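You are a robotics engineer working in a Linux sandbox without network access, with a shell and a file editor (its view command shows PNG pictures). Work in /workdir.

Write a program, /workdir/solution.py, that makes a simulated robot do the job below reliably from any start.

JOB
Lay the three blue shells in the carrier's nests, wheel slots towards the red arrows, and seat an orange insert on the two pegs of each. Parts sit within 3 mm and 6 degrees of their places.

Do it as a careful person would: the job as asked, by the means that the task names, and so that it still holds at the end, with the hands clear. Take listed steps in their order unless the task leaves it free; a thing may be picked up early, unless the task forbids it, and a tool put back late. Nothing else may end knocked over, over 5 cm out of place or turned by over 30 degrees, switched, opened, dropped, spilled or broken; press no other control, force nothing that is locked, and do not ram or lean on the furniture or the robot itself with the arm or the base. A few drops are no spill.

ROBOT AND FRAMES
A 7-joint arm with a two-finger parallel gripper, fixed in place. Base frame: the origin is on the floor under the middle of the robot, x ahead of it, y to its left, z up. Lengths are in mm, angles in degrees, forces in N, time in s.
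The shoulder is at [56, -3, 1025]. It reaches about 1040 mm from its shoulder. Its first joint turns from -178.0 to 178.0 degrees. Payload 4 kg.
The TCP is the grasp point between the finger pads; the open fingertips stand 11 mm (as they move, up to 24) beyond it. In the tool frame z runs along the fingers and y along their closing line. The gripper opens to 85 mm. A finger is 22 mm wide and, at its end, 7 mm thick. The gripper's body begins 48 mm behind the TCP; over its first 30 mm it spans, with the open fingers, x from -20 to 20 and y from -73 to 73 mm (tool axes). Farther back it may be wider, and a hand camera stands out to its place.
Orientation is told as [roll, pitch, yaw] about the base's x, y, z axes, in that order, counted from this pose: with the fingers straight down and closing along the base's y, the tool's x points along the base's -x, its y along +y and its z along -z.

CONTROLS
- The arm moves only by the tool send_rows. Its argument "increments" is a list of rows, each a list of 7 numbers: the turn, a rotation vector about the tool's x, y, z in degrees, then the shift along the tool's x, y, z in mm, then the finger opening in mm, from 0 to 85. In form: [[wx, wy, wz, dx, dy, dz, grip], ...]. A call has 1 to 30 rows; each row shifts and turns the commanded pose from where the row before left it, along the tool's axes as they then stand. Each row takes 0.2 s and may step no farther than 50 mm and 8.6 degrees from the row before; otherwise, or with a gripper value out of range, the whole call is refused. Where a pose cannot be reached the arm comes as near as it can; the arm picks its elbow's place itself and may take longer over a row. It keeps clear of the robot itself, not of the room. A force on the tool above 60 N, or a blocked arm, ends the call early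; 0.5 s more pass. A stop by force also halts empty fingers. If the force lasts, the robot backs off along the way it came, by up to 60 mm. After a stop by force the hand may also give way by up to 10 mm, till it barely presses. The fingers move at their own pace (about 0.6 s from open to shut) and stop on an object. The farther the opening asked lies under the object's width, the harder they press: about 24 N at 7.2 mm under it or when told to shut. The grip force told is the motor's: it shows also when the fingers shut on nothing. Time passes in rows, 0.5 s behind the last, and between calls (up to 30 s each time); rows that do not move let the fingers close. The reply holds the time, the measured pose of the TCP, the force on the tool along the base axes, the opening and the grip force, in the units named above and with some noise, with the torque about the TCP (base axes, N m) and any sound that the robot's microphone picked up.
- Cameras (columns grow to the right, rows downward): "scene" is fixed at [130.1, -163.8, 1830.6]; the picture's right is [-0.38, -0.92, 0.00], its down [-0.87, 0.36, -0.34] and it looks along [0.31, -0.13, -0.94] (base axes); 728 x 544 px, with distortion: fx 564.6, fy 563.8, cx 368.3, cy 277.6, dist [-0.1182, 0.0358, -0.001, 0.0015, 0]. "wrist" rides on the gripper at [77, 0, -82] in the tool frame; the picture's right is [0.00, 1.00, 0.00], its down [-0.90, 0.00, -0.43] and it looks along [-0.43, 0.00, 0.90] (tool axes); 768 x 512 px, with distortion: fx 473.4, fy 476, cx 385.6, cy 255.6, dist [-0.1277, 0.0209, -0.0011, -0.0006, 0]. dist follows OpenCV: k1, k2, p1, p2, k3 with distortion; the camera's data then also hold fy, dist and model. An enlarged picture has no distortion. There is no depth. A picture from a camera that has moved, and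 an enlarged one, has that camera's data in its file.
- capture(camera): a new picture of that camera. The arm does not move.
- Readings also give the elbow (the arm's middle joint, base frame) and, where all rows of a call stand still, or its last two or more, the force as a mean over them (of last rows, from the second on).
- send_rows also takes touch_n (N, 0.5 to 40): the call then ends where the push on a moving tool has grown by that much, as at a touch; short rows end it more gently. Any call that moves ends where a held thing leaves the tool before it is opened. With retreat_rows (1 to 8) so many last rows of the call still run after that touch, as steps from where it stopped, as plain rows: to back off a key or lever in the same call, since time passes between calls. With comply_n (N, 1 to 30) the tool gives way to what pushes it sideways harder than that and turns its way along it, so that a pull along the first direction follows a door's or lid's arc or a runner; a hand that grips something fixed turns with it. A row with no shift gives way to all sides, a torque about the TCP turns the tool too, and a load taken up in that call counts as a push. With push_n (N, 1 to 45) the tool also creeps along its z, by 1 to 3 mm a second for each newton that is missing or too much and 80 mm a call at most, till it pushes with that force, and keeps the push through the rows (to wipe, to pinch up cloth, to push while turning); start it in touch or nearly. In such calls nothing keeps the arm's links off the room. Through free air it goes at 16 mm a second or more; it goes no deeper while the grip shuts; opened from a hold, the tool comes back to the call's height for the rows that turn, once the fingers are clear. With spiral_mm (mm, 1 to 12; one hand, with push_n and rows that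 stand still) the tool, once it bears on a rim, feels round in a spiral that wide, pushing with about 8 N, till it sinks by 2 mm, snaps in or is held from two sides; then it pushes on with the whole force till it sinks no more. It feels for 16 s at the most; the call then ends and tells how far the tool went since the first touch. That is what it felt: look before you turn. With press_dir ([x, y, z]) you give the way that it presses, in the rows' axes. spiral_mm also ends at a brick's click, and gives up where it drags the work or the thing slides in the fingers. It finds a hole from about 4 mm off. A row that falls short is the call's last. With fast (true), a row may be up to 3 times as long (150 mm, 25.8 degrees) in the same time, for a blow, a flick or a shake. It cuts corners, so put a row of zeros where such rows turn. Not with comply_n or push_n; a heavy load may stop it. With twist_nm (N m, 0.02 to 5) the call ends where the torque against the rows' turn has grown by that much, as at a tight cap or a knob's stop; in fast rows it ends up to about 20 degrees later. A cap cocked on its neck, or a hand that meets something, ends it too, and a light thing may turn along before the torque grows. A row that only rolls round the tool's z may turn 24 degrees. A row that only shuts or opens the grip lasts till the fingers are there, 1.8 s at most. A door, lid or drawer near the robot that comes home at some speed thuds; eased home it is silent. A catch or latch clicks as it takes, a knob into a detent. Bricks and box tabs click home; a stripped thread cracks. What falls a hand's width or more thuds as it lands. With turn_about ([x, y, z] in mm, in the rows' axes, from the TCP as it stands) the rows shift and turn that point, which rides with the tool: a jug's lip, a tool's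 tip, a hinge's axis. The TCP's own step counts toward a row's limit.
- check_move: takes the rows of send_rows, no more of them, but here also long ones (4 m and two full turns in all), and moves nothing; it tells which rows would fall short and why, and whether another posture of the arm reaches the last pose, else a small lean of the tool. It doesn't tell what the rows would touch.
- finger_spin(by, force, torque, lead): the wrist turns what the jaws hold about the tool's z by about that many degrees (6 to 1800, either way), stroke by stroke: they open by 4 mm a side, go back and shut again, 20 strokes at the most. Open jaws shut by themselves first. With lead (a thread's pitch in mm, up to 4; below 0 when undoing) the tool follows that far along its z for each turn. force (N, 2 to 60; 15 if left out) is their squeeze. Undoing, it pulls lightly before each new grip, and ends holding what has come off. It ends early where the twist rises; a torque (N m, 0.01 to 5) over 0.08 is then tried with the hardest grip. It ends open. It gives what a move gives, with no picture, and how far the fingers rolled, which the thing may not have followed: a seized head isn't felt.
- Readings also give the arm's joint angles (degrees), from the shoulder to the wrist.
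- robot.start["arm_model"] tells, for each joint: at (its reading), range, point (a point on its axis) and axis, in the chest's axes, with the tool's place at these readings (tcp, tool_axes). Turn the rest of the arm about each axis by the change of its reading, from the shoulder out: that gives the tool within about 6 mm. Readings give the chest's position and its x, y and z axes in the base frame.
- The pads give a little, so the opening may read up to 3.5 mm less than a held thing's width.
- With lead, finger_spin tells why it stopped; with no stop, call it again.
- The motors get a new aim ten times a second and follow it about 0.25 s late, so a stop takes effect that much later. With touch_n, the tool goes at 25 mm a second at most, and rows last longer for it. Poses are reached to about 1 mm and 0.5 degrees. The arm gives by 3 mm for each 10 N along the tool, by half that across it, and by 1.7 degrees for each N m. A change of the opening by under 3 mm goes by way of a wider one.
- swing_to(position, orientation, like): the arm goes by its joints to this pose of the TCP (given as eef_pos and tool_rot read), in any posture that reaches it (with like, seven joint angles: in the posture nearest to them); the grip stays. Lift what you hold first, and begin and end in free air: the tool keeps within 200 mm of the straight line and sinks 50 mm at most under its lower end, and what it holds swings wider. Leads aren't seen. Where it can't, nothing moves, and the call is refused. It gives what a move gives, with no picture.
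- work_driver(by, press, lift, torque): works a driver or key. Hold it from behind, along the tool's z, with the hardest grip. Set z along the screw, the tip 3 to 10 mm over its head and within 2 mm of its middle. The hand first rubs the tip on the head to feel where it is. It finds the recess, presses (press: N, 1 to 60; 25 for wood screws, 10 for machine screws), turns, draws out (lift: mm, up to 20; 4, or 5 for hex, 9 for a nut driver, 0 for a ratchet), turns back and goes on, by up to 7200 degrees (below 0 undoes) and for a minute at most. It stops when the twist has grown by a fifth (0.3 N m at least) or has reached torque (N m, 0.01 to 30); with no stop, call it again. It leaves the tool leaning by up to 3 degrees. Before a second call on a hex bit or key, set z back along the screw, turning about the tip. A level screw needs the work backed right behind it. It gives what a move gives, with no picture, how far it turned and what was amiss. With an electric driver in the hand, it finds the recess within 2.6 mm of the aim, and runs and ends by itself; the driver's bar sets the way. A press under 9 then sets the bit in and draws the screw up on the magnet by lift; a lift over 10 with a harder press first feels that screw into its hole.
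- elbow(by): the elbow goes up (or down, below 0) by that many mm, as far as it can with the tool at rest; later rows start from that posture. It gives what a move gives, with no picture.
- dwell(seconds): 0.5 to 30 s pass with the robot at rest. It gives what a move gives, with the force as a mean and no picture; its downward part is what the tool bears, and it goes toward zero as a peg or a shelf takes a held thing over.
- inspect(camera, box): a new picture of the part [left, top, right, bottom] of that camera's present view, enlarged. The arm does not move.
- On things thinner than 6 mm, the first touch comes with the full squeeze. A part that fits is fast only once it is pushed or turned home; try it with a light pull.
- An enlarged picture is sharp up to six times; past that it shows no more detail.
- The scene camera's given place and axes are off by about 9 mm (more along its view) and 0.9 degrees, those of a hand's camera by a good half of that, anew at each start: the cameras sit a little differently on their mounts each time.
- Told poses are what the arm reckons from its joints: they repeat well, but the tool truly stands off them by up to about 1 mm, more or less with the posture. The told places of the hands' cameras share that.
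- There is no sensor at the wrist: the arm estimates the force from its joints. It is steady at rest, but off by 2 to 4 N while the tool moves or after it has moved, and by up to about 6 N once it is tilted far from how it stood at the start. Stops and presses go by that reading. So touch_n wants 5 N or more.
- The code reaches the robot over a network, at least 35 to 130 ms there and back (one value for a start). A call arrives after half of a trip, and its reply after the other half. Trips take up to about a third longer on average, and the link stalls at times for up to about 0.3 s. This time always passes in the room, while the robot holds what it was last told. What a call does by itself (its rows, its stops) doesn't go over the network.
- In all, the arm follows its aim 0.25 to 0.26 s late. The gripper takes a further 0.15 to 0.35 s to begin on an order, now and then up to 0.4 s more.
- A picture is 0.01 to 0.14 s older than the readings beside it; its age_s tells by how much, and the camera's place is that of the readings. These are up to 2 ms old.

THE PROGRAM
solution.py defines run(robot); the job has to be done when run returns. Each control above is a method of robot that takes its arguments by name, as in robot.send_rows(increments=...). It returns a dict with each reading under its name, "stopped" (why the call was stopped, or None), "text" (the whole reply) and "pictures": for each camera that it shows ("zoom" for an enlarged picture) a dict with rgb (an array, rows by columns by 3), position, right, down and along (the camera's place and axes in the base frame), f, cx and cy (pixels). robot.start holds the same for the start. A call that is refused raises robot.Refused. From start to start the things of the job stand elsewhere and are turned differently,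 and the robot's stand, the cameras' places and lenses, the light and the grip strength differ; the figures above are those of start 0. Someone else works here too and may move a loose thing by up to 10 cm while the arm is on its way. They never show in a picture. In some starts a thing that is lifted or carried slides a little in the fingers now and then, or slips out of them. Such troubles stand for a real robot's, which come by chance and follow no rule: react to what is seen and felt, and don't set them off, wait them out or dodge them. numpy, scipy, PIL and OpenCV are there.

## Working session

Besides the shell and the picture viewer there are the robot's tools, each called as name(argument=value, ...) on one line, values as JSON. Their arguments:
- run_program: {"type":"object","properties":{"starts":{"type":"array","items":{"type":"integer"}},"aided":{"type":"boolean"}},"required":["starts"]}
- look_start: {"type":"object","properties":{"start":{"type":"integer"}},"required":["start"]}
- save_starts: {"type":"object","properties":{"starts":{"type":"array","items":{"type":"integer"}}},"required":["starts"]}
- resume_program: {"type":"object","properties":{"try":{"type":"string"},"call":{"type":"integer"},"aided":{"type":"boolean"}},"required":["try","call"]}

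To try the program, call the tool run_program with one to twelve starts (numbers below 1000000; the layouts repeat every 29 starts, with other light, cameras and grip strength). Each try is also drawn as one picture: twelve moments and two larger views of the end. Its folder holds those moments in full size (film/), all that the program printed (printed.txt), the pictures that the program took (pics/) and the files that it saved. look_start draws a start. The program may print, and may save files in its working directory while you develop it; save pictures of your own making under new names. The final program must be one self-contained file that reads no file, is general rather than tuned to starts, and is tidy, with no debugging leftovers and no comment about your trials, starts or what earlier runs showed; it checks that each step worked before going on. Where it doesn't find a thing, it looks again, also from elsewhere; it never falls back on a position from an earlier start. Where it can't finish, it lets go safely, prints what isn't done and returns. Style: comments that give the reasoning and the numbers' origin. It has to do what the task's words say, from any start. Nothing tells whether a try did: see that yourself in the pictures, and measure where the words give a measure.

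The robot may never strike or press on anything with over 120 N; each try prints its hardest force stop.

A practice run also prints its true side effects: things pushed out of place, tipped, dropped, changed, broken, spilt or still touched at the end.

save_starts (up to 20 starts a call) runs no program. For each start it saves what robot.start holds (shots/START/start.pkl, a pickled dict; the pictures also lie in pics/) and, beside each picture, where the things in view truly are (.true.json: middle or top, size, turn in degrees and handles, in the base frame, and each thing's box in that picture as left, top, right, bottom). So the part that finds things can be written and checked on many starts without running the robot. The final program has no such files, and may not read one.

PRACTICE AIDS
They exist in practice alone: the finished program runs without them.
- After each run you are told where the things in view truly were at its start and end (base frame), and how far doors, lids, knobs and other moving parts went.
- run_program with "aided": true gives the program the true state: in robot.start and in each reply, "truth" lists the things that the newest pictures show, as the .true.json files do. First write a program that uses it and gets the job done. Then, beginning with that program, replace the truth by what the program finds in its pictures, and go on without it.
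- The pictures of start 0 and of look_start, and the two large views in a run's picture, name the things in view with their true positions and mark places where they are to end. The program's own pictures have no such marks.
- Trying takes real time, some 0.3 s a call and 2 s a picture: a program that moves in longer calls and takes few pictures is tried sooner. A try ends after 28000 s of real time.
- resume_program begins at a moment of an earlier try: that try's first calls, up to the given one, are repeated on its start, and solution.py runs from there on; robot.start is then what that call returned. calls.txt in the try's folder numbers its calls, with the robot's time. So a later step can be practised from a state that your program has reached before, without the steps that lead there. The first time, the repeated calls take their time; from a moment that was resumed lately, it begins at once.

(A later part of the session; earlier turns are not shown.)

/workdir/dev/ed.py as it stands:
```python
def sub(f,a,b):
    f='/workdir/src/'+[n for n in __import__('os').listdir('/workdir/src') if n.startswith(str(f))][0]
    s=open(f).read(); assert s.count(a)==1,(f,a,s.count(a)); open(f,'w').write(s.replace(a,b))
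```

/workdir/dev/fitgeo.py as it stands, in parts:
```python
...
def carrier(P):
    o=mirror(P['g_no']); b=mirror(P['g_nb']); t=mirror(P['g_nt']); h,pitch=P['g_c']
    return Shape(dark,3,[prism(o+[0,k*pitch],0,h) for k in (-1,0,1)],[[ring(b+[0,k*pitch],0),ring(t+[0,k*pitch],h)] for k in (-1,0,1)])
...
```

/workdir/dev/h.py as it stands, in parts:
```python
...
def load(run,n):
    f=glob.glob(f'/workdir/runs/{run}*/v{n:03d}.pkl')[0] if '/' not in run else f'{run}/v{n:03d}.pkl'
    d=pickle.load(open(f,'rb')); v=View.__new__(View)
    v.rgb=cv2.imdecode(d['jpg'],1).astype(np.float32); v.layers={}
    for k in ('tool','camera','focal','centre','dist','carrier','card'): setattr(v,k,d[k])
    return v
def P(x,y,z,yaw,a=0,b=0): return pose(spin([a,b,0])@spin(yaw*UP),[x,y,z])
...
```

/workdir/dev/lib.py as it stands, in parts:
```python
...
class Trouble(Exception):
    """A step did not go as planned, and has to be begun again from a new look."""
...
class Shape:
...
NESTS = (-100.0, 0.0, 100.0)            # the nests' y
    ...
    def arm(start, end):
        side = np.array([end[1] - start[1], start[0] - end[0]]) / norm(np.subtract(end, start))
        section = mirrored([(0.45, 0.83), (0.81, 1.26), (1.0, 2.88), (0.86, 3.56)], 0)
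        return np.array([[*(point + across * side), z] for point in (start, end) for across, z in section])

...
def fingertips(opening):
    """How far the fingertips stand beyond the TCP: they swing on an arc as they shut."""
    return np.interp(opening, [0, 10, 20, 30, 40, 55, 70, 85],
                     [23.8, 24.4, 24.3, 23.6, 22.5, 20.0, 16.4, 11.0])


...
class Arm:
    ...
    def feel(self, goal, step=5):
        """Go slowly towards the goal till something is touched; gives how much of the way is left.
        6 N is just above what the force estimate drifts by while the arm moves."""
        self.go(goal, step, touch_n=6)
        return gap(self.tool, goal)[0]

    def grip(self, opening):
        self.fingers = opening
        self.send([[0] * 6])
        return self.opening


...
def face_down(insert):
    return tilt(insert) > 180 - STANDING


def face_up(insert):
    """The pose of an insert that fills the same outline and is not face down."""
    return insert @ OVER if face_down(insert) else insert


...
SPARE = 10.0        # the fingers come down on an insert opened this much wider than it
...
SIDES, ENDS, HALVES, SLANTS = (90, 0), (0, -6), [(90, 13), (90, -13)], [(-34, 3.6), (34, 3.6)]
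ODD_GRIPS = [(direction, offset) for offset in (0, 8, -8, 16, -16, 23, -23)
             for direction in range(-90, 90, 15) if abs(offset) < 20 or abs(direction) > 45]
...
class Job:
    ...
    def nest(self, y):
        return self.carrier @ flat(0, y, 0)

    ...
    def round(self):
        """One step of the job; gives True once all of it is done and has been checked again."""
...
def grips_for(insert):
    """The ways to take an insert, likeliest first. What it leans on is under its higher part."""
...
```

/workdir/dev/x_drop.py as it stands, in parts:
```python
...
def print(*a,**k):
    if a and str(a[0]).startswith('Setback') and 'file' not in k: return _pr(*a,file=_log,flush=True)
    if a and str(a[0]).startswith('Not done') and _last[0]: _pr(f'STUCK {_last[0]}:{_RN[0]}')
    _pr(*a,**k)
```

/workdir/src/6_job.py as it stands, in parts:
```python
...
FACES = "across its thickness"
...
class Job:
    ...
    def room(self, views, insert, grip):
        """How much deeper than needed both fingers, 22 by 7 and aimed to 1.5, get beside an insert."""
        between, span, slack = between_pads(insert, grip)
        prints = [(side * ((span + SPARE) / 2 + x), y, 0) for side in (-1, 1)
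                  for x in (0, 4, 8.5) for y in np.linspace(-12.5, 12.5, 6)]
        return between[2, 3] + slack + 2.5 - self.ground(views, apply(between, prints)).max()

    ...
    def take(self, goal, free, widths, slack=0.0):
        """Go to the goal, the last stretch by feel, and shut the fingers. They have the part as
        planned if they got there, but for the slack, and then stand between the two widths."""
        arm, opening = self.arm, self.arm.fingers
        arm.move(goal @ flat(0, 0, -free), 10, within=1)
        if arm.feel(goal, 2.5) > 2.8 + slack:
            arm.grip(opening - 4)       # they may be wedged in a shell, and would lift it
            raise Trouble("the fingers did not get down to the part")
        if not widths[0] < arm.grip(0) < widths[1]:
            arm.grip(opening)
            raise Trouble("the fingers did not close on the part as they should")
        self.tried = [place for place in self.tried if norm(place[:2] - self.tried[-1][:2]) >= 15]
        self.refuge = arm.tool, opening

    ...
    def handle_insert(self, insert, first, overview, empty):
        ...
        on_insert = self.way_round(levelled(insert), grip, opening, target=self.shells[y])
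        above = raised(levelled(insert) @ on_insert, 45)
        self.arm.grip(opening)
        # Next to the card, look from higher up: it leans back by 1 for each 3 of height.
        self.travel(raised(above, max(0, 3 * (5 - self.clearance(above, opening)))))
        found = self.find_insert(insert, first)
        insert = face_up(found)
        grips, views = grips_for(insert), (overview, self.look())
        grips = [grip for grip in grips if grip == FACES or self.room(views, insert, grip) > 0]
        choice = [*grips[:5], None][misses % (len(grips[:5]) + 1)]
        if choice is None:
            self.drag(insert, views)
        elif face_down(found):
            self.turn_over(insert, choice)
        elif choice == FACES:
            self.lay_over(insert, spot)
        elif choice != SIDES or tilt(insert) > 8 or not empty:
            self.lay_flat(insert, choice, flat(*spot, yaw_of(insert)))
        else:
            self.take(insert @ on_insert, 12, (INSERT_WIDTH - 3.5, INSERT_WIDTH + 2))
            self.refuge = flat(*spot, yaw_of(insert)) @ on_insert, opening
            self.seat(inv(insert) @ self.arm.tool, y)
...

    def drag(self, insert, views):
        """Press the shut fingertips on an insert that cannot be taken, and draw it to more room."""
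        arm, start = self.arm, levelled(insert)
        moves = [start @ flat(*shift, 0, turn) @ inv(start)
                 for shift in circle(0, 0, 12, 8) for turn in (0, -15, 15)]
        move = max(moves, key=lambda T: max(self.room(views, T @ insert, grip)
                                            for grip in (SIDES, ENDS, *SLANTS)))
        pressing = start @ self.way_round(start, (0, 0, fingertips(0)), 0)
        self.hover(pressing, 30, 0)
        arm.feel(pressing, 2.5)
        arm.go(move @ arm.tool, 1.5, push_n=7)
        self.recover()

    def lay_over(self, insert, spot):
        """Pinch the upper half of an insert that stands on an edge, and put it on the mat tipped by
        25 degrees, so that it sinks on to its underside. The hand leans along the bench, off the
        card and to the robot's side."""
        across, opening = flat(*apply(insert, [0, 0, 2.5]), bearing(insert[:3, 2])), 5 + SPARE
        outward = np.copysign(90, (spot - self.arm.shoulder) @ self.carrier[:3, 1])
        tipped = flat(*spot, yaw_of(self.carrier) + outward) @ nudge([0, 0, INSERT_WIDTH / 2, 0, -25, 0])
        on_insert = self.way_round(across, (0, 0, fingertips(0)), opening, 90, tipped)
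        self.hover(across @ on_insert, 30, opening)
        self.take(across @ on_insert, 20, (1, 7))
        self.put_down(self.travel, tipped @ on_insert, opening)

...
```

```bash
cd /workdir; sed -n 280,355p src/6_job.py; cat dev/x_drop.py dev/debug.py
```

```text
        for y in SHELL_VIEWS:
            view = self.overview(y)
            found = self.loose_shell(view, view)
            if found is not None:
                return found[0], [], view
        raise Trouble("no loose shell was found")

    def shell_round(self):
        """Lay a shell in a nest that no other covers, or bring it to where it can be taken. The
        nests are filled towards the side where the shells are kept, so that none passes over another."""
        shell, others, view = self.next_shell()
        for y in set(NESTS) - set(self.shells):
            if near(shell, self.nest(y), 6, 4):         # from afar it seems up to 4 too high
                self.check(y)
                if y in self.shells:
                    return
        misses = self.go_for(shell)
        free = [y for y in NESTS if y not in self.shells
                and not any(shells_overlap(self.nest(y), other) for other in others)]
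        if free and misses % 3 == 0 and self.arm.reaches(self.lifted(shell @ hand(SHELL_GRIP, 0))):
            self.lay_shell(shell, max(free))
        else:
            self.fetch_shell(shell, view, misses // 2)

    def lay_shell(self, shell, y):
        """Take a shell across its width and lay it in a nest."""
        arm, nest = self.arm, self.nest(y)
        on_shell = self.way_round(shell, SHELL_GRIP, OPEN, target=nest)
        self.hover(shell @ on_shell, 25, OPEN)
        shell = self.track(SHELL, shell, 8, "shell")        # there is only 2.7 to spare on each side
        self.take(shell @ on_shell, 14, (SHELL_WIDTH - 4, SHELL_WIDTH + 3))
        self.travel(self.lifted(nest @ on_shell))
        held = self.track(SHELL, arm.tool @ inv(on_shell), 15, "held shell")
        goal = nest @ inv(held) @ arm.tool
        arm.move(raised(goal, 12), 10, within=1)
        if arm.feel(raised(goal, -4), 2) > 9:       # 5 too high: it rests on a nest's wall at best
            raise Trouble("something lies under the shell")
        self.release(OPEN)
        self.check(y)

    def fetch_shell(self, shell, view, choice):
        """Pinch a wall of a shell that is hemmed in or too far for an upright hand, and bring it
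        to a free place. At a wall that faces the robot the hand leans, which adds 150 to its reach."""
        arm = self.arm
        home = (arm.shoulder - shell[:3, 3]) * [1, 1, 0]
        walls = sorted(WALLS, key=lambda wall: abs(wrap(yaw_of(shell) + wall[1] - bearing(home))))
        rim, facing, lean = walls[choice % 3]
        back = spin(facing * UP) @ spin([0, lean, 0]) @ UP
        place = rim + back * (fingertips(0) - 8)        # the pads take the top 8 of the wall
        on_shell = max((hand(place, facing + turn, tip_to(back)) for turn in (-90, 90)),
                       key=lambda T: min(self.clearance(shell @ T), 40) - abs(arm.twist(shell @ T)) / 10)
        # Within 620 of the shoulder both the leaning and the upright hand are well within reach.
        spot = self.free_spot(view, arm.shoulder - home * min(1, 620 / norm(home)), SHELL_LENGTH / 2 + 15)
        self.hover(shell @ on_shell, 50, OPEN)              # open wide, the fingers hide less of it
        shell = self.track(SHELL, shell, 8, "shell")
        arm.grip(20)
        self.take(shell @ on_shell, 15, (0.8, 7))
        self.put_down(self.travel, flat(*spot, yaw_of(shell)) @ on_shell, 16)

    # ---- inserts

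    def insert_round(self):
        """Find a loose insert, the nearest first, and take it on by one step."""
        def effort(patch):
            return norm(patch[0] - self.arm.shoulder) + 100 * self.misses(patch[0])

        def loose(place):
            return all(norm(place - self.shells[y][:3, 3]) > INSERT_WIDTH for y in self.seated)

        empty = set(NESTS) - self.seated
        for y in INSERT_VIEWS:
            view = self.overview(y)
            patches = sorted(orange_patches(view, self.card, self.bench + 15), key=effort)
            empty = {nest for nest in empty
                     if all(within_rim(self.shells[nest], place) < 0 for place, _ in patches)}
            for place, radius in patches:

ROUNDS=60
_seat=Job.seat; _K=[0]; _R=[None,False]; _RN=[0]; _last=[None]
_SPOTS=[(-100,205),(-100,235),(-100,268),(-30,195),(20,277),(-64,275),(-75,50),(-75,100),(-78,150),(-75,0),(0,158),(-50,157),'s','s','s','t']
def _seat2(s,on,y):
    if _R[0] is None: _R[0]=np.random.default_rng(int(s.robot.start['pictures']['wrist']['rgb'].sum())%100000)
    if _last[0] is not None: _pr(f'{_last[0]}:{_RN[0]}',end=' '); _last[0]=None
    if _K[0]>=6 or _R[1]: _R[1]=False; return _seat(s,on,y)
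    _K[0]+=1; r=_R[0]; sp=_SPOTS[r.integers(len(_SPOTS))]
    T=s.arm.tool
    if sp in ('s','t'):
        goal=s.shells[y]@flat(r.uniform(-45,0) if sp=='s' else r.uniform(-70,-50),r.uniform(-3,3),36,r.uniform(-8,8))@on
    else:
        p=apply(s.carrier,[sp[0]+r.uniform(-6,6),sp[1]+r.uniform(-6,6),22+fingertips(INSERT_WIDTH)])
        goal=hand(p,yaw_of(s.carrier)+180+r.uniform(-130,130))
    s.travel(goal); _p('RIG drop',sp,_sh(goal)); s.release(36); s.arm.move(raised(s.arm.tool,40),15); s.refuge=s.arm.tool,38
    _RN[0]=0; _last[0]=str(sp).replace(' ','')
Job.seat=_seat2
_ir=Job.insert_round
def _ir2(s): _RN[0]+=1; return _ir(s)
Job.insert_round=_ir2
import builtins as _b
_pr=_b.print
def print(*a,**k):
    if a and str(a[0]).startswith('Setback') and 'file' not in k: return _pr(*a,file=_log,flush=True)
    if a and str(a[0]).startswith('Not done') and _last[0]: _pr(f'STUCK {_last[0]}:{_RN[0]}')
    _pr(*a,**k)


# ==== development logging
import sys as _sys, pickle as _pk, functools as _ft
_log=open('log.txt','w'); _J=[None]
def _sh(T):
    if T is None: return None
    if isinstance(T,np.ndarray) and T.shape==(4,4):
        C=_J[0].carrier if _J[0] is not None and _J[0].carrier is not None else np.eye(4); T=inv(C)@T
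        if T[2,2]<0: T=T@pose(DOWN,[0,0,0])
        y,l=yaw_and_lean(T[:3,:3]); return '(%.1f %.1f %.1f y%.1f t%.1f,%.1f)'%(*T[:3,3],y,l[0],l[1])
    if isinstance(T,np.ndarray): return str(T.round(1).tolist())
    if isinstance(T,(tuple,list)): return '['+' '.join(str(_sh(t)) for t in T)+']'
    if isinstance(T,float): return '%.2f'%T
    if isinstance(T,View): return 'v%s'%getattr(T,'n','')
    if isinstance(T,Shape): return [k for k,v in globals().items() if v is T][0]
    if isinstance(T,(Job,Arm)) or 'dict_values' in str(type(T)): return ''
    if callable(T): return ''
    return T
def _p(*a): print(*a,file=_log,flush=True)
def _wrap(o,n,pre=False,state=False):
    f=getattr(o,n)
    @_ft.wraps(f)
    def g(*a,**k):
        if pre: _p('>>',n,*map(_sh,a))
        try: r=f(*a,**k)
        except Trouble as e:
            if not hasattr(e,'seen'): e.seen=1; _p('!!',n,e)
            raise
        if state:
            A=a[0]; R=A.reply; _p('     ',n,*map(_sh,a[1:] if n!='send' else []),k or '','->',_sh(r) if not isinstance(r,str) else r[:90],_sh(A.tool),'op',R['opening'],'F',R['ft_force'],'t',R['time'],np.round(R['joint angles']).astype(int).tolist())
        elif not pre and not (n=='locate' and _sys._getframe(1).f_code.co_name in ('fitted','<genexpr>','fit_shell')): _p('   ',n,*map(_sh,a[:3]),'->',_sh(r))
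        return r
    setattr(o,n,g)
class _G:
    def __getattr__(s,n): return globals()[n]
    def __setattr__(s,n,v): globals()[n]=v
for _n in ('locate','fit_insert','spot_shells','spot_carrier','fit_shell'): _wrap(_G(),_n)
for _n in ('move','feel','grip','swing'): _wrap(Arm,_n,state=True)
for _n in ('find_carrier','shell_round','lay_shell','fetch_shell','insert_round','handle_insert','lay_flat','drag','lay_over','turn_over','seat','check','recover','put_down','take','bring_insert'):
    if hasattr(Job,_n): _wrap(Job,_n,pre=True)
_wrap(Job,'free_spot')
_send=Arm.send
def _send2(s,steps,**k):
    r=_send(s,steps,**k)
    if 'push_n' in k: _p('      push',k,_sh(s.tool),s.reply['ft_force'],r,[l for l in s.reply['text'].split('\n') if 'went' in l])
    return r
Arm.send=_send2
_solve=solve
def solve(a,b,c):
    x,h=_solve(a,b,c)
    if len(b)>6: _p('    cal',x.round(2).tolist(),np.round(h,2).tolist())
    return x,h
_N=[0]
for _n in ('look','zoom'):
    def _mk(f):
        def g(s,*a):
            v=f(s,*a); _N[0]+=1; v.n=_N[0]
            _pk.dump(dict(jpg=cv2.imencode('.png',v.rgb.astype(np.uint8))[1],tool=v.tool,camera=v.camera,focal=v.focal,centre=v.centre,dist=v.dist,carrier=s.carrier,card=s.card),open('v%03d.pkl'%v.n,'wb')); return v
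        return g
    setattr(Job,_n,_mk(getattr(Job,_n)))
_init=Job.__init__
def _init2(s,r): _init(s,r); _J[0]=s
Job.__init__=_init2
```

```bash
cd /workdir; cat src/1_geometry.py src/5_find.py; cat dev/t21.py dev/rs.py; ls runs | tail
```

```text
"""Lay three shells in the carrier's nests and seat an insert on the pegs of each.

Everything is found with the hand camera, by fitting the outlines of the parts to its pictures.
Each round of work looks at how things stand, does the next step and checks it, so a part that
was moved, slid in the fingers or fell is simply found again.

Lengths are in mm, angles in degrees, forces in N. A pose is a 4 x 4 matrix, in the base frame
unless it is said otherwise.
"""
from copy import copy
from itertools import permutations

import cv2
import numpy as np
from numpy.linalg import inv, norm
from scipy.spatial.transform import Rotation


class Trouble(Exception):
    """A step did not go as planned, and has to be begun again from a new look."""


# ------------------------------------------------------------------------------------ poses

DOWN = np.diag([-1.0, 1.0, -1.0])       # the tool's axes at roll = pitch = yaw = 0
UP = np.array([0.0, 0.0, 1.0])


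def pose(axes, place):
    T = np.eye(4)
    T[:3, :3], T[:3, 3] = axes, place
    return T


def spin(rotation_vector):
    return Rotation.from_rotvec(rotation_vector, degrees=True).as_matrix()


def nudge(x):
    """The pose made of a shift x[:3] and a rotation vector x[3:6]."""
    return pose(spin(x[3:6]), x[:3])


def flat(x, y, z, yaw=0.0):
    return pose(spin(yaw * UP), [x, y, z])


def hand(place, yaw, lean=(0, 0, 0)):
    """A tool pose: fingers down, turned by yaw, then tipped by the rotation vector lean."""
    return pose(spin(lean) @ spin(yaw * UP) @ DOWN, place)


def apply(T, points):
    return np.asarray(points, float) @ T[:3, :3].T + T[:3, 3]


def at_height(T, z):
    return pose(T[:3, :3], [T[0, 3], T[1, 3], z])


def raised(T, by):
    return at_height(T, T[2, 3] + by)


def wrap(angle):
    return (angle + 180) % 360 - 180


def bearing(v):
    return np.degrees(np.arctan2(v[1], v[0]))


def tip_to(direction):
    """The rotation vector that takes the vertical to this direction by the shortest way."""
    axis = np.cross(UP, direction)
    return axis / max(norm(axis), 1e-9) * np.degrees(np.arctan2(norm(axis), direction[2]))


def yaw_and_lean(axes):
    lean = tip_to(axes[:, 2])
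    return bearing((spin(lean).T @ axes)[:, 0]), lean


def tilt(T):
    return norm(tip_to(T[:3, 2]))


def yaw_of(T):
    return yaw_and_lean(T[:3, :3])[0]


def levelled(T):
    return flat(*T[:3, 3], yaw_of(T))


def gap(A, B):
    """How far two poses are apart: (distance, angle)."""
    D = inv(A) @ B
    return norm(D[:3, 3]), np.degrees(Rotation.from_matrix(D[:3, :3]).magnitude())


def near(A, B, distance, angle):
    apart = gap(A, B)
    return apart[0] <= distance and apart[1] <= angle


# ------------------------------------------------------------------------------------ finding things

# The hand camera's told place on the tool. It truly sits some mm off, which is measured first.
TOLD_MOUNT = pose(np.array([[0, 1, 0], [-0.9028, 0, -0.43], [-0.43, 0, 0.9028]]).T, [77, 0, -82])
HALF_TURN = flat(0, 0, 0, 180)
FOUND = 0.55        # share of an outline on edges: about 0.9 on the thing itself, under 0.4 elsewhere


def square(centre, half, step):
    """A level grid of points around the centre."""
    x, y = np.meshgrid(*2 * [np.arange(-half, half + step, step)])
    return centre + np.dstack([x, y, 0 * x])


def ring_seen(view, nests):
    """The share of these nests' walls that is darker than the plate inside and outside them."""
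    probes = np.array([np.vstack([apply(nest, ring(corners, z)) for nest in nests]) for corners, z in
                       (((NEST_TOP + NEST_FLOOR) / 2, 3), (0.7 * NEST_FLOOR, 0), (1.2 * NEST_OUTSIDE, 0))])
    wall, floor, plate = -view.sample(view.layer(dark), probes)
    return np.mean(wall < 0.7 * np.minimum(floor, plate))


def spot_carrier(view):
    """The carrier's rough pose, or None. Any two red marks are tried as its outer arrows; their
    spacing gives its height, and the right pair puts dark rings where the nests should be."""
    _, _, stats, centres = cv2.connectedComponentsWithStats(view.mask(is_arrow))
    marks = centres[1:][(stats[1:, cv2.CC_STAT_AREA] > 20) & (stats[1:, cv2.CC_STAT_AREA] < 1000)]
    if len(marks) < 2:
        return None
    eye, best, best_score = view.camera[:3, 3], None, 0.75
    for right, left in permutations(view.on_level(marks, eye[2] - 1) - eye, 2):
        drop = (NESTS[2] - NESTS[0]) / norm(left - right)
        if not 150 < drop < 700:        # printed carriers are smaller, and so seem much farther off
            continue
        T = flat(*(eye + drop * (left + right) / 2), bearing(left - right) - 90) @ flat(*-ARROW)
        score = ring_seen(view, [T @ flat(0, y, 0) for y in NESTS])
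        if score > best_score:
            best, best_score = T, score
    return best


def calibrate(views, carrier):
    """The camera's true mount and the carrier's pose, from views of the carrier from several sides.
    The fingers, which are in every picture, tie the camera to the very place where they grip."""
    fingers = copy(views[0])
    fingers.layers = {FINGERS.tone: np.min([view.layer(FINGERS.tone) for view in views], 0)}

    def seen_by(tool, thing):
        return lambda x: inv(tool @ TOLD_MOUNT @ nudge(x[:6])) @ thing(x)

    sightings = [(view, RINGS, seen_by(view.tool, lambda x: carrier @ flat(*x[6:]))) for view in views]
    sightings.append((fingers, FINGERS, seen_by(np.eye(4), lambda x: np.eye(4))))
    x, hits = solve(sightings, [5, 5, 5, 0.6, 0.6, 0.6, 15, 15, 15, 2], narrowing(16, 0.7))
    if min(hits[:-1]) < FOUND or hits[-1] < 0.4:    # a third of the fingers' outline is no real edge
        raise Trouble("the carrier and the fingers do not fit the pictures")
    return TOLD_MOUNT @ nudge(x[:6]), carrier @ flat(*x[6:])


def white_balance(views, carrier):
    """Gains for red, green and blue that make the carrier's plate white, by the view in which it is
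    least washed out. The light's cast can be half as strong as the shells' own blue."""
    floors = np.array([apply(carrier, ring(0.7 * NEST_FLOOR + [0, y], 0)) for y in NESTS])
    white = min((np.median(view.sample(view.rgb, floors), (0, 1)) for view in views), key=max)
    return white.max() / white


def on_bench(view, mask, card):
    """What of a mask lies within the mat's outline, and not on the card, which has parts printed on it."""
    mat = cv2.findNonZero(cv2.morphologyEx(view.mask(is_mat), cv2.MORPH_OPEN, np.ones((7, 7))))
    if mat is None:
        return 0 * mask
    corners = apply(card, CARD.corners)
    border = np.vstack([np.linspace(a, b, 12) for a, b in zip(corners, np.roll(corners, -1, 0))])
    bench = cv2.fillPoly(0 * mask, [cv2.convexHull(mat)], 1)
    return mask * cv2.fillPoly(bench, [view.pixels(border).round().astype(np.int32)], 0)


def bare_mat(view, grid):
    """At which points of a grid the mat is seen, specks and scratches aside."""
    return view.sample(cv2.medianBlur(view.mask(is_mat), 5), grid) > 0.5


def spot_shells(view, card, known):
    """Rough poses of the shells in view other than the known ones, either way round: the places
    where, seen from above, blue fills a shell's rim and stops outside it."""
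    step, bench = 3, card[2, 3]
    mask = cv2.morphologyEx(on_bench(view, view.mask(is_shell), card), cv2.MORPH_CLOSE, np.ones((7, 7)))
    for shell in known:
        cv2.fillPoly(mask, [cv2.convexHull(view.pixels(apply(shell, SHELL.corners)).astype(np.int32))], 0)
    grid = square(view.on_level([view.centre], bench + 20)[0], 480, step)
    plan = view.sample(mask, grid)
    yaws, scores = np.arange(0, 180, 10), []
    for yaw in yaws:
        depth = within_rim(flat(0, 0, 0, yaw), square(0, 81, step)).reshape(55, 55)
        inside, around = depth > 0, (depth < -6) & (depth > -16)
        scores.append(cv2.filter2D(plan, -1, inside / inside.sum() - 0.6 * around / around.sum()))
    best, shells = np.max(scores, 0), []
    while best.max() > 0.45:
        peak = np.unravel_index(best.argmax(), best.shape)
        shells.append(flat(*grid[peak][:2], bench, yaws[np.argmax(scores, 0)[peak]]))
        best[norm(grid - grid[peak], axis=2) < 60] = 0
    return shells


def fit_shell(view, guess):
    """A blue shell's pose from a rough one that may be the wrong way round, or None."""
    fits = []
    for start in (guess, guess @ HALF_TURN):
        shell = start
        for doubt, reach in (([10, 10, 0.3, 0.2, 0.2, 10], 14), ([10, 10, 10, 2, 2, 5], 10),
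                             ([10, 10, 10, 5, 5, 5], 5)):
            shell, rim = locate([view], [SHELL], shell, doubt, reach)
        _, openings = locate([view], [OPENINGS], shell, [0.3, 0.3, 0, 0, 0, 0], 1.5)
        fits.append((rim + openings / 2, rim, shell))
    _, rim, shell = max(fits, key=lambda fit: fit[0])
    walls = view.sample(view.mask(is_shell), apply(shell, [SHELL_RIM * 0.8, SHELL_RIM * 0.9]))
    return shell if rim > FOUND and walls.mean() > 0.5 else None       # white shells lie about too


def orange_mask(view, z):
    """Where an insert at about height z may be. Inserts read orange 0.12 (in glare) to 0.35, and
    their wooden board 0 to 0.08 with the light, so the limit follows what is round them."""
    size = int(1.5 * INSERT_WIDTH * view.focal[0] / (view.camera[2, 3] - z))
    around = cv2.morphologyEx(view.layer(orange), cv2.MORPH_OPEN, np.ones((size, size)))
    mask = (view.layer(orange) > np.maximum(around + 0.07, 0.1)) & (view.layer(blue) < -0.08)
    return cv2.morphologyEx(mask.astype(np.uint8), cv2.MORPH_CLOSE, np.ones((3, 3)))


def orange_patches(view, card, z):
    """The places at height z, and the radii, of patches on the bench that may be one to three inserts."""
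    patches, mask = [], on_bench(view, orange_mask(view, z), card)
    # On a shell's blue the thin arms blur away, and leave a gap of some 18 pixels to be bridged.
    mask |= cv2.morphologyEx(mask, cv2.MORPH_CLOSE, np.ones((23, 23))) & (view.layer(blue) >= -0.08)
    for contour in cv2.findContours(mask, cv2.RETR_EXTERNAL, cv2.CHAIN_APPROX_NONE)[0]:
        centre, sides, _ = cv2.minAreaRect(view.on_level(contour[:, 0], z)[:, :2].astype(np.float32))
        if 0.5 * INSERT_LENGTH < max(sides) < 3 * INSERT_LENGTH and min(sides) > 5:
            patches.append((np.array([*centre, z]), max(*sides, INSERT_LENGTH) / 2))
    return patches


def face_down(insert):
    return tilt(insert) > 180 - STANDING


def face_up(insert):
    """The pose of an insert that fills the same outline and is not face down."""
    return insert @ OVER if face_down(insert) else insert


def spot_insert(view, place, radius):
    """Rough poses of an insert within the radius of a place, best first, one for each way it may
    lean: the heading and spot at which its silhouette covers the most orange and the least else."""
    step, sight = 0.8, place - view.camera[:3, 3]
    grid = square(place, radius + INSERT_LENGTH / 2, step)
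    allowed = np.uint8(norm(grid - place, axis=2) < radius)
    plan = 2 * view.sample(orange_mask(view, place[2]), grid) - 1
    solids = np.cumsum([len(solid) for _, solid in INSERT.parts])[:-1]

    def best_spot(axes):
        corners = INSERT.corners @ axes.T
        corners = (corners - sight * corners[:, 2:] / sight[2])[:, :2] / step + 45
        silhouette = np.zeros((91, 91), np.float32)
        for solid in np.split(np.int32(corners.round()), solids):
            cv2.fillConvexPoly(silhouette, cv2.convexHull(solid), 1)
        _, score, _, (column, row) = cv2.minMaxLoc(cv2.filter2D(plan, -1, silhouette), allowed)
        return score, pose(axes, grid[row, column])

    # It may lie flat, lean any way on something, or stand on either of its long edges.
    leans = [(0, 0), *circle(0, 0, 24, 8), *circle(0, 0, 50, 8), (72, 0), (-72, 0), (90, 0), (-90, 0)]
    spots = [max((best_spot(spin(yaw * UP) @ spin([*lean, 0])) for yaw in range(0, 360, 8)),
                 key=lambda spot: spot[0]) for lean in leans]
    return [T for _, T in sorted(spots, key=lambda spot: -spot[0])]


def fit_insert(views, place, radius):
    """The pose of an insert near this place, or None. It is fitted to the last view, since the
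    arm's poses differ by more than that fit is exact; earlier views settle which way it leans.
    Its top is domed, so one that lies face down fits a fifth more of the outline that way up."""
    def fitted(guess):
        insert, _ = locate(views[-1:], [INSERT], guess, [3, 3, 10, 10, 10, 5], 3)
        insert, hits = locate(views[-1:], [INSERT], insert, [3, 3, 3, 10, 10, 5], 1)
        others = sum(locate([view], [INSERT], insert, [3, 3, 3, 0, 0, 0], 2)[1] for view in views[:-1])
        return hits + others / 2, hits, insert

    guesses = spot_insert(views[-1], place, radius)[:4]
    fits = [fitted(guess @ face) for guess in guesses for face in (np.eye(4), OVER)]
    _, hits, insert = max(fits, key=lambda fit: fit[0])
    return insert if hits > 0.45 else None      # one that lies on another shows but half its outline

from h import *
import lib,sys
J=Job.__new__(Job)
def case(run,n):
    L=open(glob.glob(f'/workdir/runs/{run}*/log.txt')[0]).read()
    m=re.search(r'fit_insert \[v(\d+) v%d\].*-> \((\S+) (\S+) (\S+) y(\S+) t(\S+),(\S+)\)'%n,L)
    ov=int(re.search(r'handle_insert .* v%s v(\d+)'%m[1],L)[1])
    v=load(run,n); J.carrier=v.carrier; J.bench=v.carrier[2,3]-12; J.shells={y:J.nest(y) for y in NESTS}
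    x,y,z,yaw,a,b=map(float,m.groups()[1:]); T=face_up(J.carrier@P(x,y,z,yaw,a,b))
    out=[]
    for sp in (10,7):
        lib.SPARE=sp
        g=[g for g in grips_for(T) if g==FACES or J.has_room([load(run,ov),v],T,g)]; out.append(f'{len(g)} {g[:3]}'.replace(', ',','))
    print(run[-4:],n,(x,y,z,yaw,a,b),*out)
for n in (37,46,69,77): case('031_start1140',n)
for n in (40,48,65,72,158,200,258,291,165): case('032_start1140',n)
for n in (35,50,54,62,66,70,77,80,121): case('032_start1137',n)
for n in (39,53,61,65,72,75,193): case('032_start1133',n)
for n in (41,52,63,77,82,113,337): case('032_start1136',n)
v=load('032_start1137',188)
print([(apply(inv(v.carrier),p).round(),round(r)) for p,r in orange_patches(v,v.card,v.card[2,3]+15)])
import sys,re,glob
# compact round summary: rs.py RUN [from] [to]
L=open(glob.glob(f'/workdir/runs/{sys.argv[1]}*/log.txt')[0]).read().split('\n')
a=int(sys.argv[2]) if len(sys.argv)>2 else 0; b=int(sys.argv[3]) if len(sys.argv)>3 else 999
R=[]; cur=None
def sp(s): return re.sub(r'(-?\d+)\.\d+',r'\1',s)
for i,l in enumerate(L):
    l=l.strip()
    if re.match(r'>> (insert_round|shell_round)',l): cur=[f'L{i+1}'+(' S' if 'shell' in l else '')]; R.append(cur); continue
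    if cur is None: continue
    if l.startswith('fit_insert'):
        m=re.match(r'fit_insert \[(.*?)\].*-> (.*)',l); 
        if m[2]=='None': cur.append(m[1].split()[-1]+':-')
        elif len(m[1].split())>1 or any(k in ' '.join(cur) for k in ('over','seat')): cur.append(m[1].split()[-1]+sp(m[2]))
    elif l.startswith('>> lay_flat'): cur.append('flat'+sp(re.search(r'\[.*\]',l)[0])+'->'+sp(re.findall(r'\((\S+ \S+)',l)[-1]))
    elif re.match(r'>> (drag|lay_over|turn_over|seat|lay_shell|fetch_shell|put_down)',l): cur.append(l.split()[1].replace('put_down','put'))
    elif l.startswith('feel') and cur[-1].startswith('flat'): cur.append('f'+sp(re.search(r'-> (\S+)',l)[1]))
    elif l.startswith('grip 0 ') and '!' not in ' '.join(cur): cur.append('g'+sp(re.search(r'-> (\S+)',l)[1]))
    elif l.startswith('!!'): cur.append('!'+' '.join(l.split()[2:])[4:34].replace('arm was stopped: stopped in row','STOP'))
    elif l.startswith('push') and 'drag' in cur[-1]: cur.append(sp(re.search(r'\(.*\]',l)[0]))
    elif l.startswith('RIG'): cur.append(sp(l))
for k,r in enumerate(R):
    if a<=k<b: print(k,' '.join(r).replace('fingers did not get down to th','DOWN').replace('fingers did not close on the p','CLOSE').replace(' t0,0','').replace(' t-0,0','').replace(' t0,-0','').replace(' t-0,-0',''))
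031_start1139
031_start1140
031_start121
032_start1133
032_start1136
032_start1137
032_start1140
033_start1133
033_start1137
033_start1140
```

```bash
cd /workdir; cp -r src dev/src_v6; cat dev/ed.py; cd dev; python3 - <<'E'
from ed import sub
sub(6,'''        if arm.feel(goal, 2.5) > 2.8 + slack:
            arm.grip(opening - 4)       # they may be wedged in a shell, and would lift it
            raise Trouble("the fingers did not get down to the part")
''','''        if arm.feel(goal, 2.5) > 2.8 + slack:
            arm.grip(opening - 6)       # between a shell's sloping walls, narrower fingers get deeper
            if arm.feel(goal, 1) > 2.8 + slack:
                arm.grip(opening - 9)   # left wedged in there, they would lift it
                raise Trouble("the fingers did not get down to the part")
''')
sub(6,'''        grips = [grip for grip in grips if grip == FACES or self.room(views, insert, grip) > 0]
        choice = [*grips[:5], None][misses % (len(grips[:5]) + 1)]
        if choice is None:
            self.drag(insert, views)
        elif face_down(found):
''','''        grips.sort(key=lambda grip: 0 if grip == FACES else max(0, -self.room(views, insert, grip)))
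        choice = grips[misses % min(6, len(grips))]
        if face_down(found):
''')
import re
p='/workdir/src/6_job.py'; s=open(p).read()
a=s.index('    def drag(self'); b=s.index('    def lay_over(self')
open(p,'w').write(s[:a]+s[b:])
E
sed -e "s/^_SPOTS=.*/_SPOTS=['s','s','s','s','s','t']/" x_drop.py > x_in.py; cd ..; ./build.sh dev/x_in.py; grep -n "def room" -A8 src/6_job.py
```

```text
def sub(f,a,b):
    f='/workdir/src/'+[n for n in __import__('os').listdir('/workdir/src') if n.startswith(str(f))][0]
    s=open(f).read(); assert s.count(a)==1,(f,a,s.count(a)); open(f,'w').write(s.replace(a,b))
90:    def room(self, views, insert, grip):
91-        """How much deeper than needed both fingers, 22 by 7 and aimed to 1.5, get beside an insert."""
92-        between, span, slack = between_pads(insert, grip)
93-        prints = [(side * ((span + SPARE) / 2 + x), y, 0) for side in (-1, 1)
94-                  for x in (0, 4, 8.5) for y in np.linspace(-12.5, 12.5, 6)]
95-        return between[2, 3] + slack + 2.5 - self.ground(views, apply(between, prints)).max()
96-
97-    def free_spot(self, view, wish, radius, poses=UPRIGHT, vacated=np.inf):
98-        """The place nearest to the wish where there is bare mat, and from which the tool can take
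```

```bash
cd /workdir/dev; python3 - <<'E'
from ed import sub
sub(6,'''            arm.grip(opening - 6)       # between a shell's sloping walls, narrower fingers get deeper
            if arm.feel(goal, 1) > 2.8 + slack:
                arm.grip(opening - 9)   # left wedged in there, they would lift it
                raise Trouble("the fingers did not get down to the part")
''','''            arm.grip(opening - 3.5)     # they may be wedged in a shell, and would lift it
            raise Trouble("the fingers did not get down to the part")
''')
sub(6,'''# Ways to take an insert, as the closing line's direction and its offset to the left. Only the grip by
# the middle of the long sides will do for seating; the others serve to get it out of an awkward place.
SIDES, ENDS, HALVES, SLANTS = (90, 0), (0, -6), [(90, 13), (90, -13)], [(-34, 3.6), (34, 3.6)]
ODD_GRIPS = [(direction, offset) for offset in (0, 8, -8, 16, -16, 23, -23)
             for direction in range(-90, 90, 15) if abs(offset) < 20 or abs(direction) > 45]
''','''# Ways to take an insert: the closing line's direction, its offset to the left, and the opening to spare.
# Only the middle of the long sides will do for seating; the others get it out of an awkward place.
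SIDES, ENDS = (90, 0, SPARE), (0, -6, SPARE)
HALVES, SLANTS = [(90, 13, SPARE), (90, -13, SPARE)], [(-34, 3.6, SPARE), (34, 3.6, SPARE)]
TIGHT_GRIPS = [(direction, offset, SPARE / 2) for offset in (0, 8, -8, 16, -16, 23, -23)
               for direction in range(-90, 90, 15) if abs(offset) < 20 or abs(direction) > 45]
''')
sub(6,'''side * ((span + SPARE) / 2 + x)''','''side * ((span + grip[2]) / 2 + x)''')
sub(6,'''opening, tips = span + SPARE, fingertips(span)''','''opening, tips = span + grip[2], fingertips(span)''')
E
sed -i 's/ODD_GRIPS/TIGHT_GRIPS/g' ../src/6_job.py; cd ..; ./build.sh dev/x_in.py; cd dev; cat h.py; cat > t22.py <<'E'
from h import *
import lib,sys
J=Job.__new__(Job)
run=sys.argv[1]
L=open(glob.glob(f'/workdir/runs/{run}*/log.txt')[0]).read()
seen=[]
for m in re.finditer(r'fit_insert \[v(\d+) v(\d+)\].*-> \((\S+) (\S+) (\S+) y(\S+) t(\S+),(\S+)\)',L):
    n=int(m[2]); x,y,z,yaw,a,b=map(float,m.groups()[2:])
    if abs(x)>60 or abs(y)>140 or any(abs(x-p)+abs(y-q)<5 for p,q in seen): continue
    seen.append((x,y))
    v=load(run,n); J.carrier=v.carrier; J.bench=v.carrier[2,3]-12; J.shells={y:J.nest(y) for y in NESTS}
    T=face_up(J.carrier@P(x,y,z,yaw,a,b))
    g=[(g,0 if g==FACES else round(J.room([v],T,g),1)) for g in grips_for(T)]
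    g.sort(key=lambda g:max(0,-g[1]))
    print(n,(x,y,z,yaw,a,b),str(g[:5]).replace(' ','').replace('np.float64',''))
E
python3 t22.py 033_start1137; python3 t22.py 033_start1133; python3 t22.py 033_start1140
```

```text
import sys; sys.path.insert(0,'/workdir/dev')
import lib,pickle,time,glob,os,re; from lib import *; from pm import montage
np.set_printoptions(suppress=True,precision=2,linewidth=200)
def load(run,n):
    f=glob.glob(f'/workdir/runs/{run}*/v{n:03d}.pkl')[0] if '/' not in run else f'{run}/v{n:03d}.pkl'
    d=pickle.load(open(f,'rb')); v=View.__new__(View)
    v.rgb=cv2.imdecode(d['jpg'],1).astype(np.float32); v.layers={}
    for k in ('tool','camera','focal','centre','dist','carrier','card'): setattr(v,k,d[k])
    return v
def P(x,y,z,yaw,a=0,b=0): return pose(spin([a,b,0])@spin(yaw*UP),[x,y,z])
def show(T,C=np.eye(4)):
    if T is None: return None
    T=inv(C)@T; y,l=yaw_and_lean(T[:3,:3]); return '(%.2f %.2f %.2f y%.1f t%.1f,%.1f)'%(*T[:3,3],y,l[0],l[1])
def draw(v,items=(),label=None):
    im=np.ascontiguousarray(v.rgb[:,:,::-1].astype(np.uint8))
    for sh,T in items:
        if T is None: continue
        Q,_=sh.outline(inv(v.camera)@T)
        for p in v.pixels(apply(T,Q)): cv2.circle(im,tuple(int(round(c*16)) for c in np.clip(p,-1e4,1e4)),14,(255,0,255),-1,cv2.LINE_AA,4)
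    if label: cv2.putText(im,str(label),(5,30),0,1,(0,255,255),2)
    return im
if __name__=='__main__':
    run=sys.argv[1]; ns=list(map(int,sys.argv[2:]))
    montage([draw(load(run,n),label=n) for n in ns],min(3,len(ns)),500 if len(ns)>2 else 700,'/tmp/a.png')
101 (-12.7, 98.8, 4.8, 8.7, 2.7, 3.6) [((-90,8,5.0),(-2.7)),((75,-16,5.0),(-3.4)),((75,-8,5.0),(-3.7)),((75,-23,5.0),(-3.7)),((-90,0,5.0),(-4.0))]
147 (-14.5, 2.8, 6.4, 9.6, 14.5, 3.7) [((75,-23,5.0),(-3.9)),((60,-23,5.0),(-4.0)),((60,-16,5.0),(-5.0)),((-90,0,5.0),(-6.0)),((-30,-8,5.0),(-6.0))]
157 (-10.5, -1.0, 4.9, 11.6, 2.7, 3.6) [((75,-23,5.0),(-2.5)),((-90,8,5.0),(-2.8)),((75,-16,5.0),(-3.0)),((75,-8,5.0),(-3.7)),((-90,0,5.0),(-3.8))]
156 (-22.7, 100.3, 7.7, 5.9, 1.7, 8.2) [((75,-23,5.0),(-0.2)),((-90,8,5.0),(-1.2)),((-90,16,5.0),(-1.4)),((75,-16,5.0),(-1.8)),((-90,23,5.0),(-2.9))]
224 (-1.8, 0.5, 5.5, 1.0, 12.9, 1.1) [((0,0,5.0),(-0.6)),((-15,0,5.0),(-2.1)),((0,8,5.0),(-3.8)),((-90,0,5.0),(-3.9)),((15,0,5.0),(-4.0))]
405 (-18.3, 99.5, 6.3, 3.1, 2.0, 6.3) [((-90,8,5.0),(-1.4)),((-90,16,5.0),(-1.4)),((-90,0,5.0),(-2.3)),((75,-16,5.0),(-2.3)),((-90,23,5.0),(-2.6))]
62 (-10.6, 101.4, 5.9, -4.5, 11.9, 2.3) [((-90,16,5.0),(-3.6)),((-90,23,5.0),(-4.3)),((-90,8,5.0),(-4.4)),((-90,0,5.0),(-5.1)),((75,-8,5.0),(-5.4))]
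149 (-16.9, -2.4, 5.7, -7.2, -0.9, 1.4) [((-90,0,5.0),(-2.5)),((-90,8,5.0),(-2.8)),((-60,23,5.0),(-3.6)),((-90,16,5.0),(-3.7)),((-75,23,5.0),(-3.7))]
221 (-13.6, -6.0, 5.3, -9.0, 0.1, -0.1) [((-15,8,5.0),(-4.4)),((-60,23,5.0),(-5.0)),((-90,0,5.0),(-6.8)),((-45,16,5.0),(-6.8)),((0,0,5.0),(-7.2))]
232 (-6.6, 98.7, 5.8, -6.6, 10.7, 1.3) [((-90,0,5.0),(-2.7)),((30,8,5.0),(-3.6)),((15,8,5.0),(-3.7)),((-90,8,5.0),(-3.8)),((-90,-8,5.0),(-3.9))]
254 (0.2, 98.0, 7.0, -13.1, 5.2, -1.0) [((15,0,5.0),(1.1)),((15,8,5.0),(-0.3)),((0,0,5.0),(-0.7)),((-90,0,5.0),(-1.6)),((34,3.6,10.0),(-1.8))]
264 (6.0, 95.2, 4.4, -18.8, -6.1, -0.5) [((15,8,5.0),(0.5)),((30,8,5.0),(-1.4)),((15,0,5.0),(-3.2)),((34,3.6,10.0),(-3.5)),((-75,-23,5.0),(-3.7))]
275 (2.4, 92.5, 3.9, -8.5, -6.9, -0.1) [((0,8,5.0),(-0.3)),((15,8,5.0),(-0.5)),((15,16,5.0),(-3.9)),((0,16,5.0),(-4.9)),((15,0,5.0),(-5.0))]
495 (-10.5, -7.9, 5.5, -8.1, -0.0, -0.2) [((0,8,5.0),(-3.8)),((-15,8,5.0),(-3.9)),((0,16,5.0),(-4.7)),((15,16,5.0),(-6.3)),((0,0,5.0),(-6.8))]
```

run_program(starts=[1133,1137,1140])

```text
start 1133: the program ran to its end; ended at 1887 s after 1287 calls; force stops 0; side effects: orange insert1 is still touched; picture: runs/034_start1133/film.png
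truly, at the start (base frame, mm): blue mouse shell middle [184.0, -465.0, 774.0], turned -54.0 degrees; orange button insert middle [494.0, -126.0, 780.0], turned -133.0 degrees; blue mouse shell middle [111.0, -546.0, 774.0], turned -43.0 degrees; orange button insert middle [537.0, -170.0, 780.0], turned -138.0 degrees; blue mouse shell middle [5.0, -669.0, 774.0], turned 128.0 degrees; orange button insert middle [581.0, -214.0, 780.0], turned -134.0 degrees; leaflet middle [514.0, -443.0, 902.0], turned -135.0 degrees; shell carrier middle [375.0, -339.0, 769.0], turned -135.0 degrees
truly, at the end (base frame, mm): blue mouse shell middle [446.0, -268.0, 786.0], turned -45.0 degrees; orange button insert middle [375.0, -278.0, 1123.0], turned -46.0 degrees; blue mouse shell middle [375.0, -339.0, 786.0], turned -45.0 degrees; orange button insert middle [445.0, -268.0, 776.0], turned -45.0 degrees; blue mouse shell middle [304.0, -409.0, 786.0], turned -45.0 degrees; orange button insert middle [305.0, -409.0, 776.0], turned -45.0 degrees; leaflet middle [514.0, -443.0, 902.0], turned -135.0 degrees; shell carrier middle [375.0, -340.0, 769.0], turned -135.0 degrees
s:2 s:2 s:3 s:5 s:3 s:3 Not done: 0 of the shells are not known to lie in a nest, and 1 of the inserts are not known to be seated.

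start 1137: the program ran to its end; ended at 1793 s after 1361 calls; force stops 0; side effects: none; picture: runs/034_start1137/film.png
truly, at the start (base frame, mm): blue mouse shell middle [377.0, -293.0, 774.0], turned 68.0 degrees; orange button insert middle [388.0, 210.0, 780.0], turned -88.0 degrees; blue mouse shell middle [509.0, -330.0, 774.0], turned -98.0 degrees; orange button insert middle [450.0, 210.0, 780.0], turned -93.0 degrees; blue mouse shell middle [408.0, -531.0, 774.0], turned 137.0 degrees; orange button insert middle [512.0, 210.0, 780.0], turned -89.0 degrees; leaflet middle [627.0, 0.0, 902.0], turned -90.0 degrees; shell carrier middle [455.0, -25.0, 769.0], turned -90.0 degrees; mouse shell middle [818.0, 39.0, 793.0], turned 107.0 degrees; mouse shell middle [848.0, -8.0, 808.0], turned 105.0 degrees; mouse shell middle [811.0, 44.0, 774.0], turned 91.0 degrees; mouse shell middle [883.0, -32.0, 783.0], turned 80.0 degrees; scorched mouse shell middle [630.0, 300.0, 774.0], turned 62.0 degrees; mouse shell middle [880.0, 113.0, 797.0], turned 24.0 degrees
truly, at the end (base frame, mm): blue mouse shell middle [455.0, 75.0, 786.0], turned -1.0 degrees; orange button insert middle [455.0, -24.0, 776.0], turned 1.0 degrees; blue mouse shell middle [454.0, -24.0, 786.0], turned 0.0 degrees; orange button insert middle [491.0, 26.0, 774.0], turned -43.0 degrees; blue mouse shell middle [455.0, -125.0, 786.0], turned 0.0 degrees; orange button insert middle [440.0, -228.0, 762.0], turned -9.0 degrees; shell carrier middle [455.0, -25.0, 769.0], turned -90.0 degrees; leaflet middle [627.0, 0.0, 902.0], turned -90.0 degrees; scorched mouse shell middle [630.0, 300.0, 774.0], turned 62.0 degrees; mouse shell middle [811.0, 44.0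, 774.0], turned 91.0 degrees; mouse shell middle [818.0, 39.0, 793.0], turned 107.0 degrees; mouse shell middle [848.0, -8.0, 808.0], turned 105.0 degrees; mouse shell middle [845.0, 169.0, 777.0], turned 25.0 degrees
s:2 s:2 t:2 s:2 s:3 s:3 Not done: 0 of the shells are not known to lie in a nest, and 2 of the inserts are not known to be seated.

start 1140: the program ran to its end; ended at 1286 s after 924 calls; force stops 0; side effects: none; picture: runs/034_start1140/film.png
truly, at the start (base frame, mm): blue mouse shell middle [441.0, -340.0, 774.0], turned -7.0 degrees; orange button insert middle [388.0, 110.0, 780.0], turned -88.0 degrees; blue mouse shell middle [486.0, -460.0, 774.0], turned 12.0 degrees; orange button insert middle [446.0, 96.0, 778.0], turned -92.0 degrees; blue mouse shell middle [415.0, -619.0, 774.0], turned 64.0 degrees; orange button insert middle [512.0, 117.0, 780.0], turned -90.0 degrees; leaflet middle [627.0, -100.0, 902.0], turned -90.0 degrees; shell carrier middle [455.0, -125.0, 769.0], turned -90.0 degrees
truly, at the end (base frame, mm): blue mouse shell middle [455.0, -24.0, 786.0], turned 0.0 degrees; orange button insert middle [455.0, -25.0, 776.0], turned 0.0 degrees; blue mouse shell middle [455.0, -124.0, 786.0], turned 0.0 degrees; orange button insert middle [454.0, -124.0, 776.0], turned -1.0 degrees; blue mouse shell middle [455.0, -224.0, 786.0], turned 0.0 degrees; orange button insert middle [455.0, -224.0, 776.0], turned 0.0 degrees; leaflet middle [627.0, -100.0, 902.0], turned -90.0 degrees; shell carrier middle [455.0, -125.0, 769.0], turned -90.0 degrees
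t:3 s:2 s:2 s:2 t:2 s:2 Done: three shells lie in the nests, each with an insert seated on its pegs.
```

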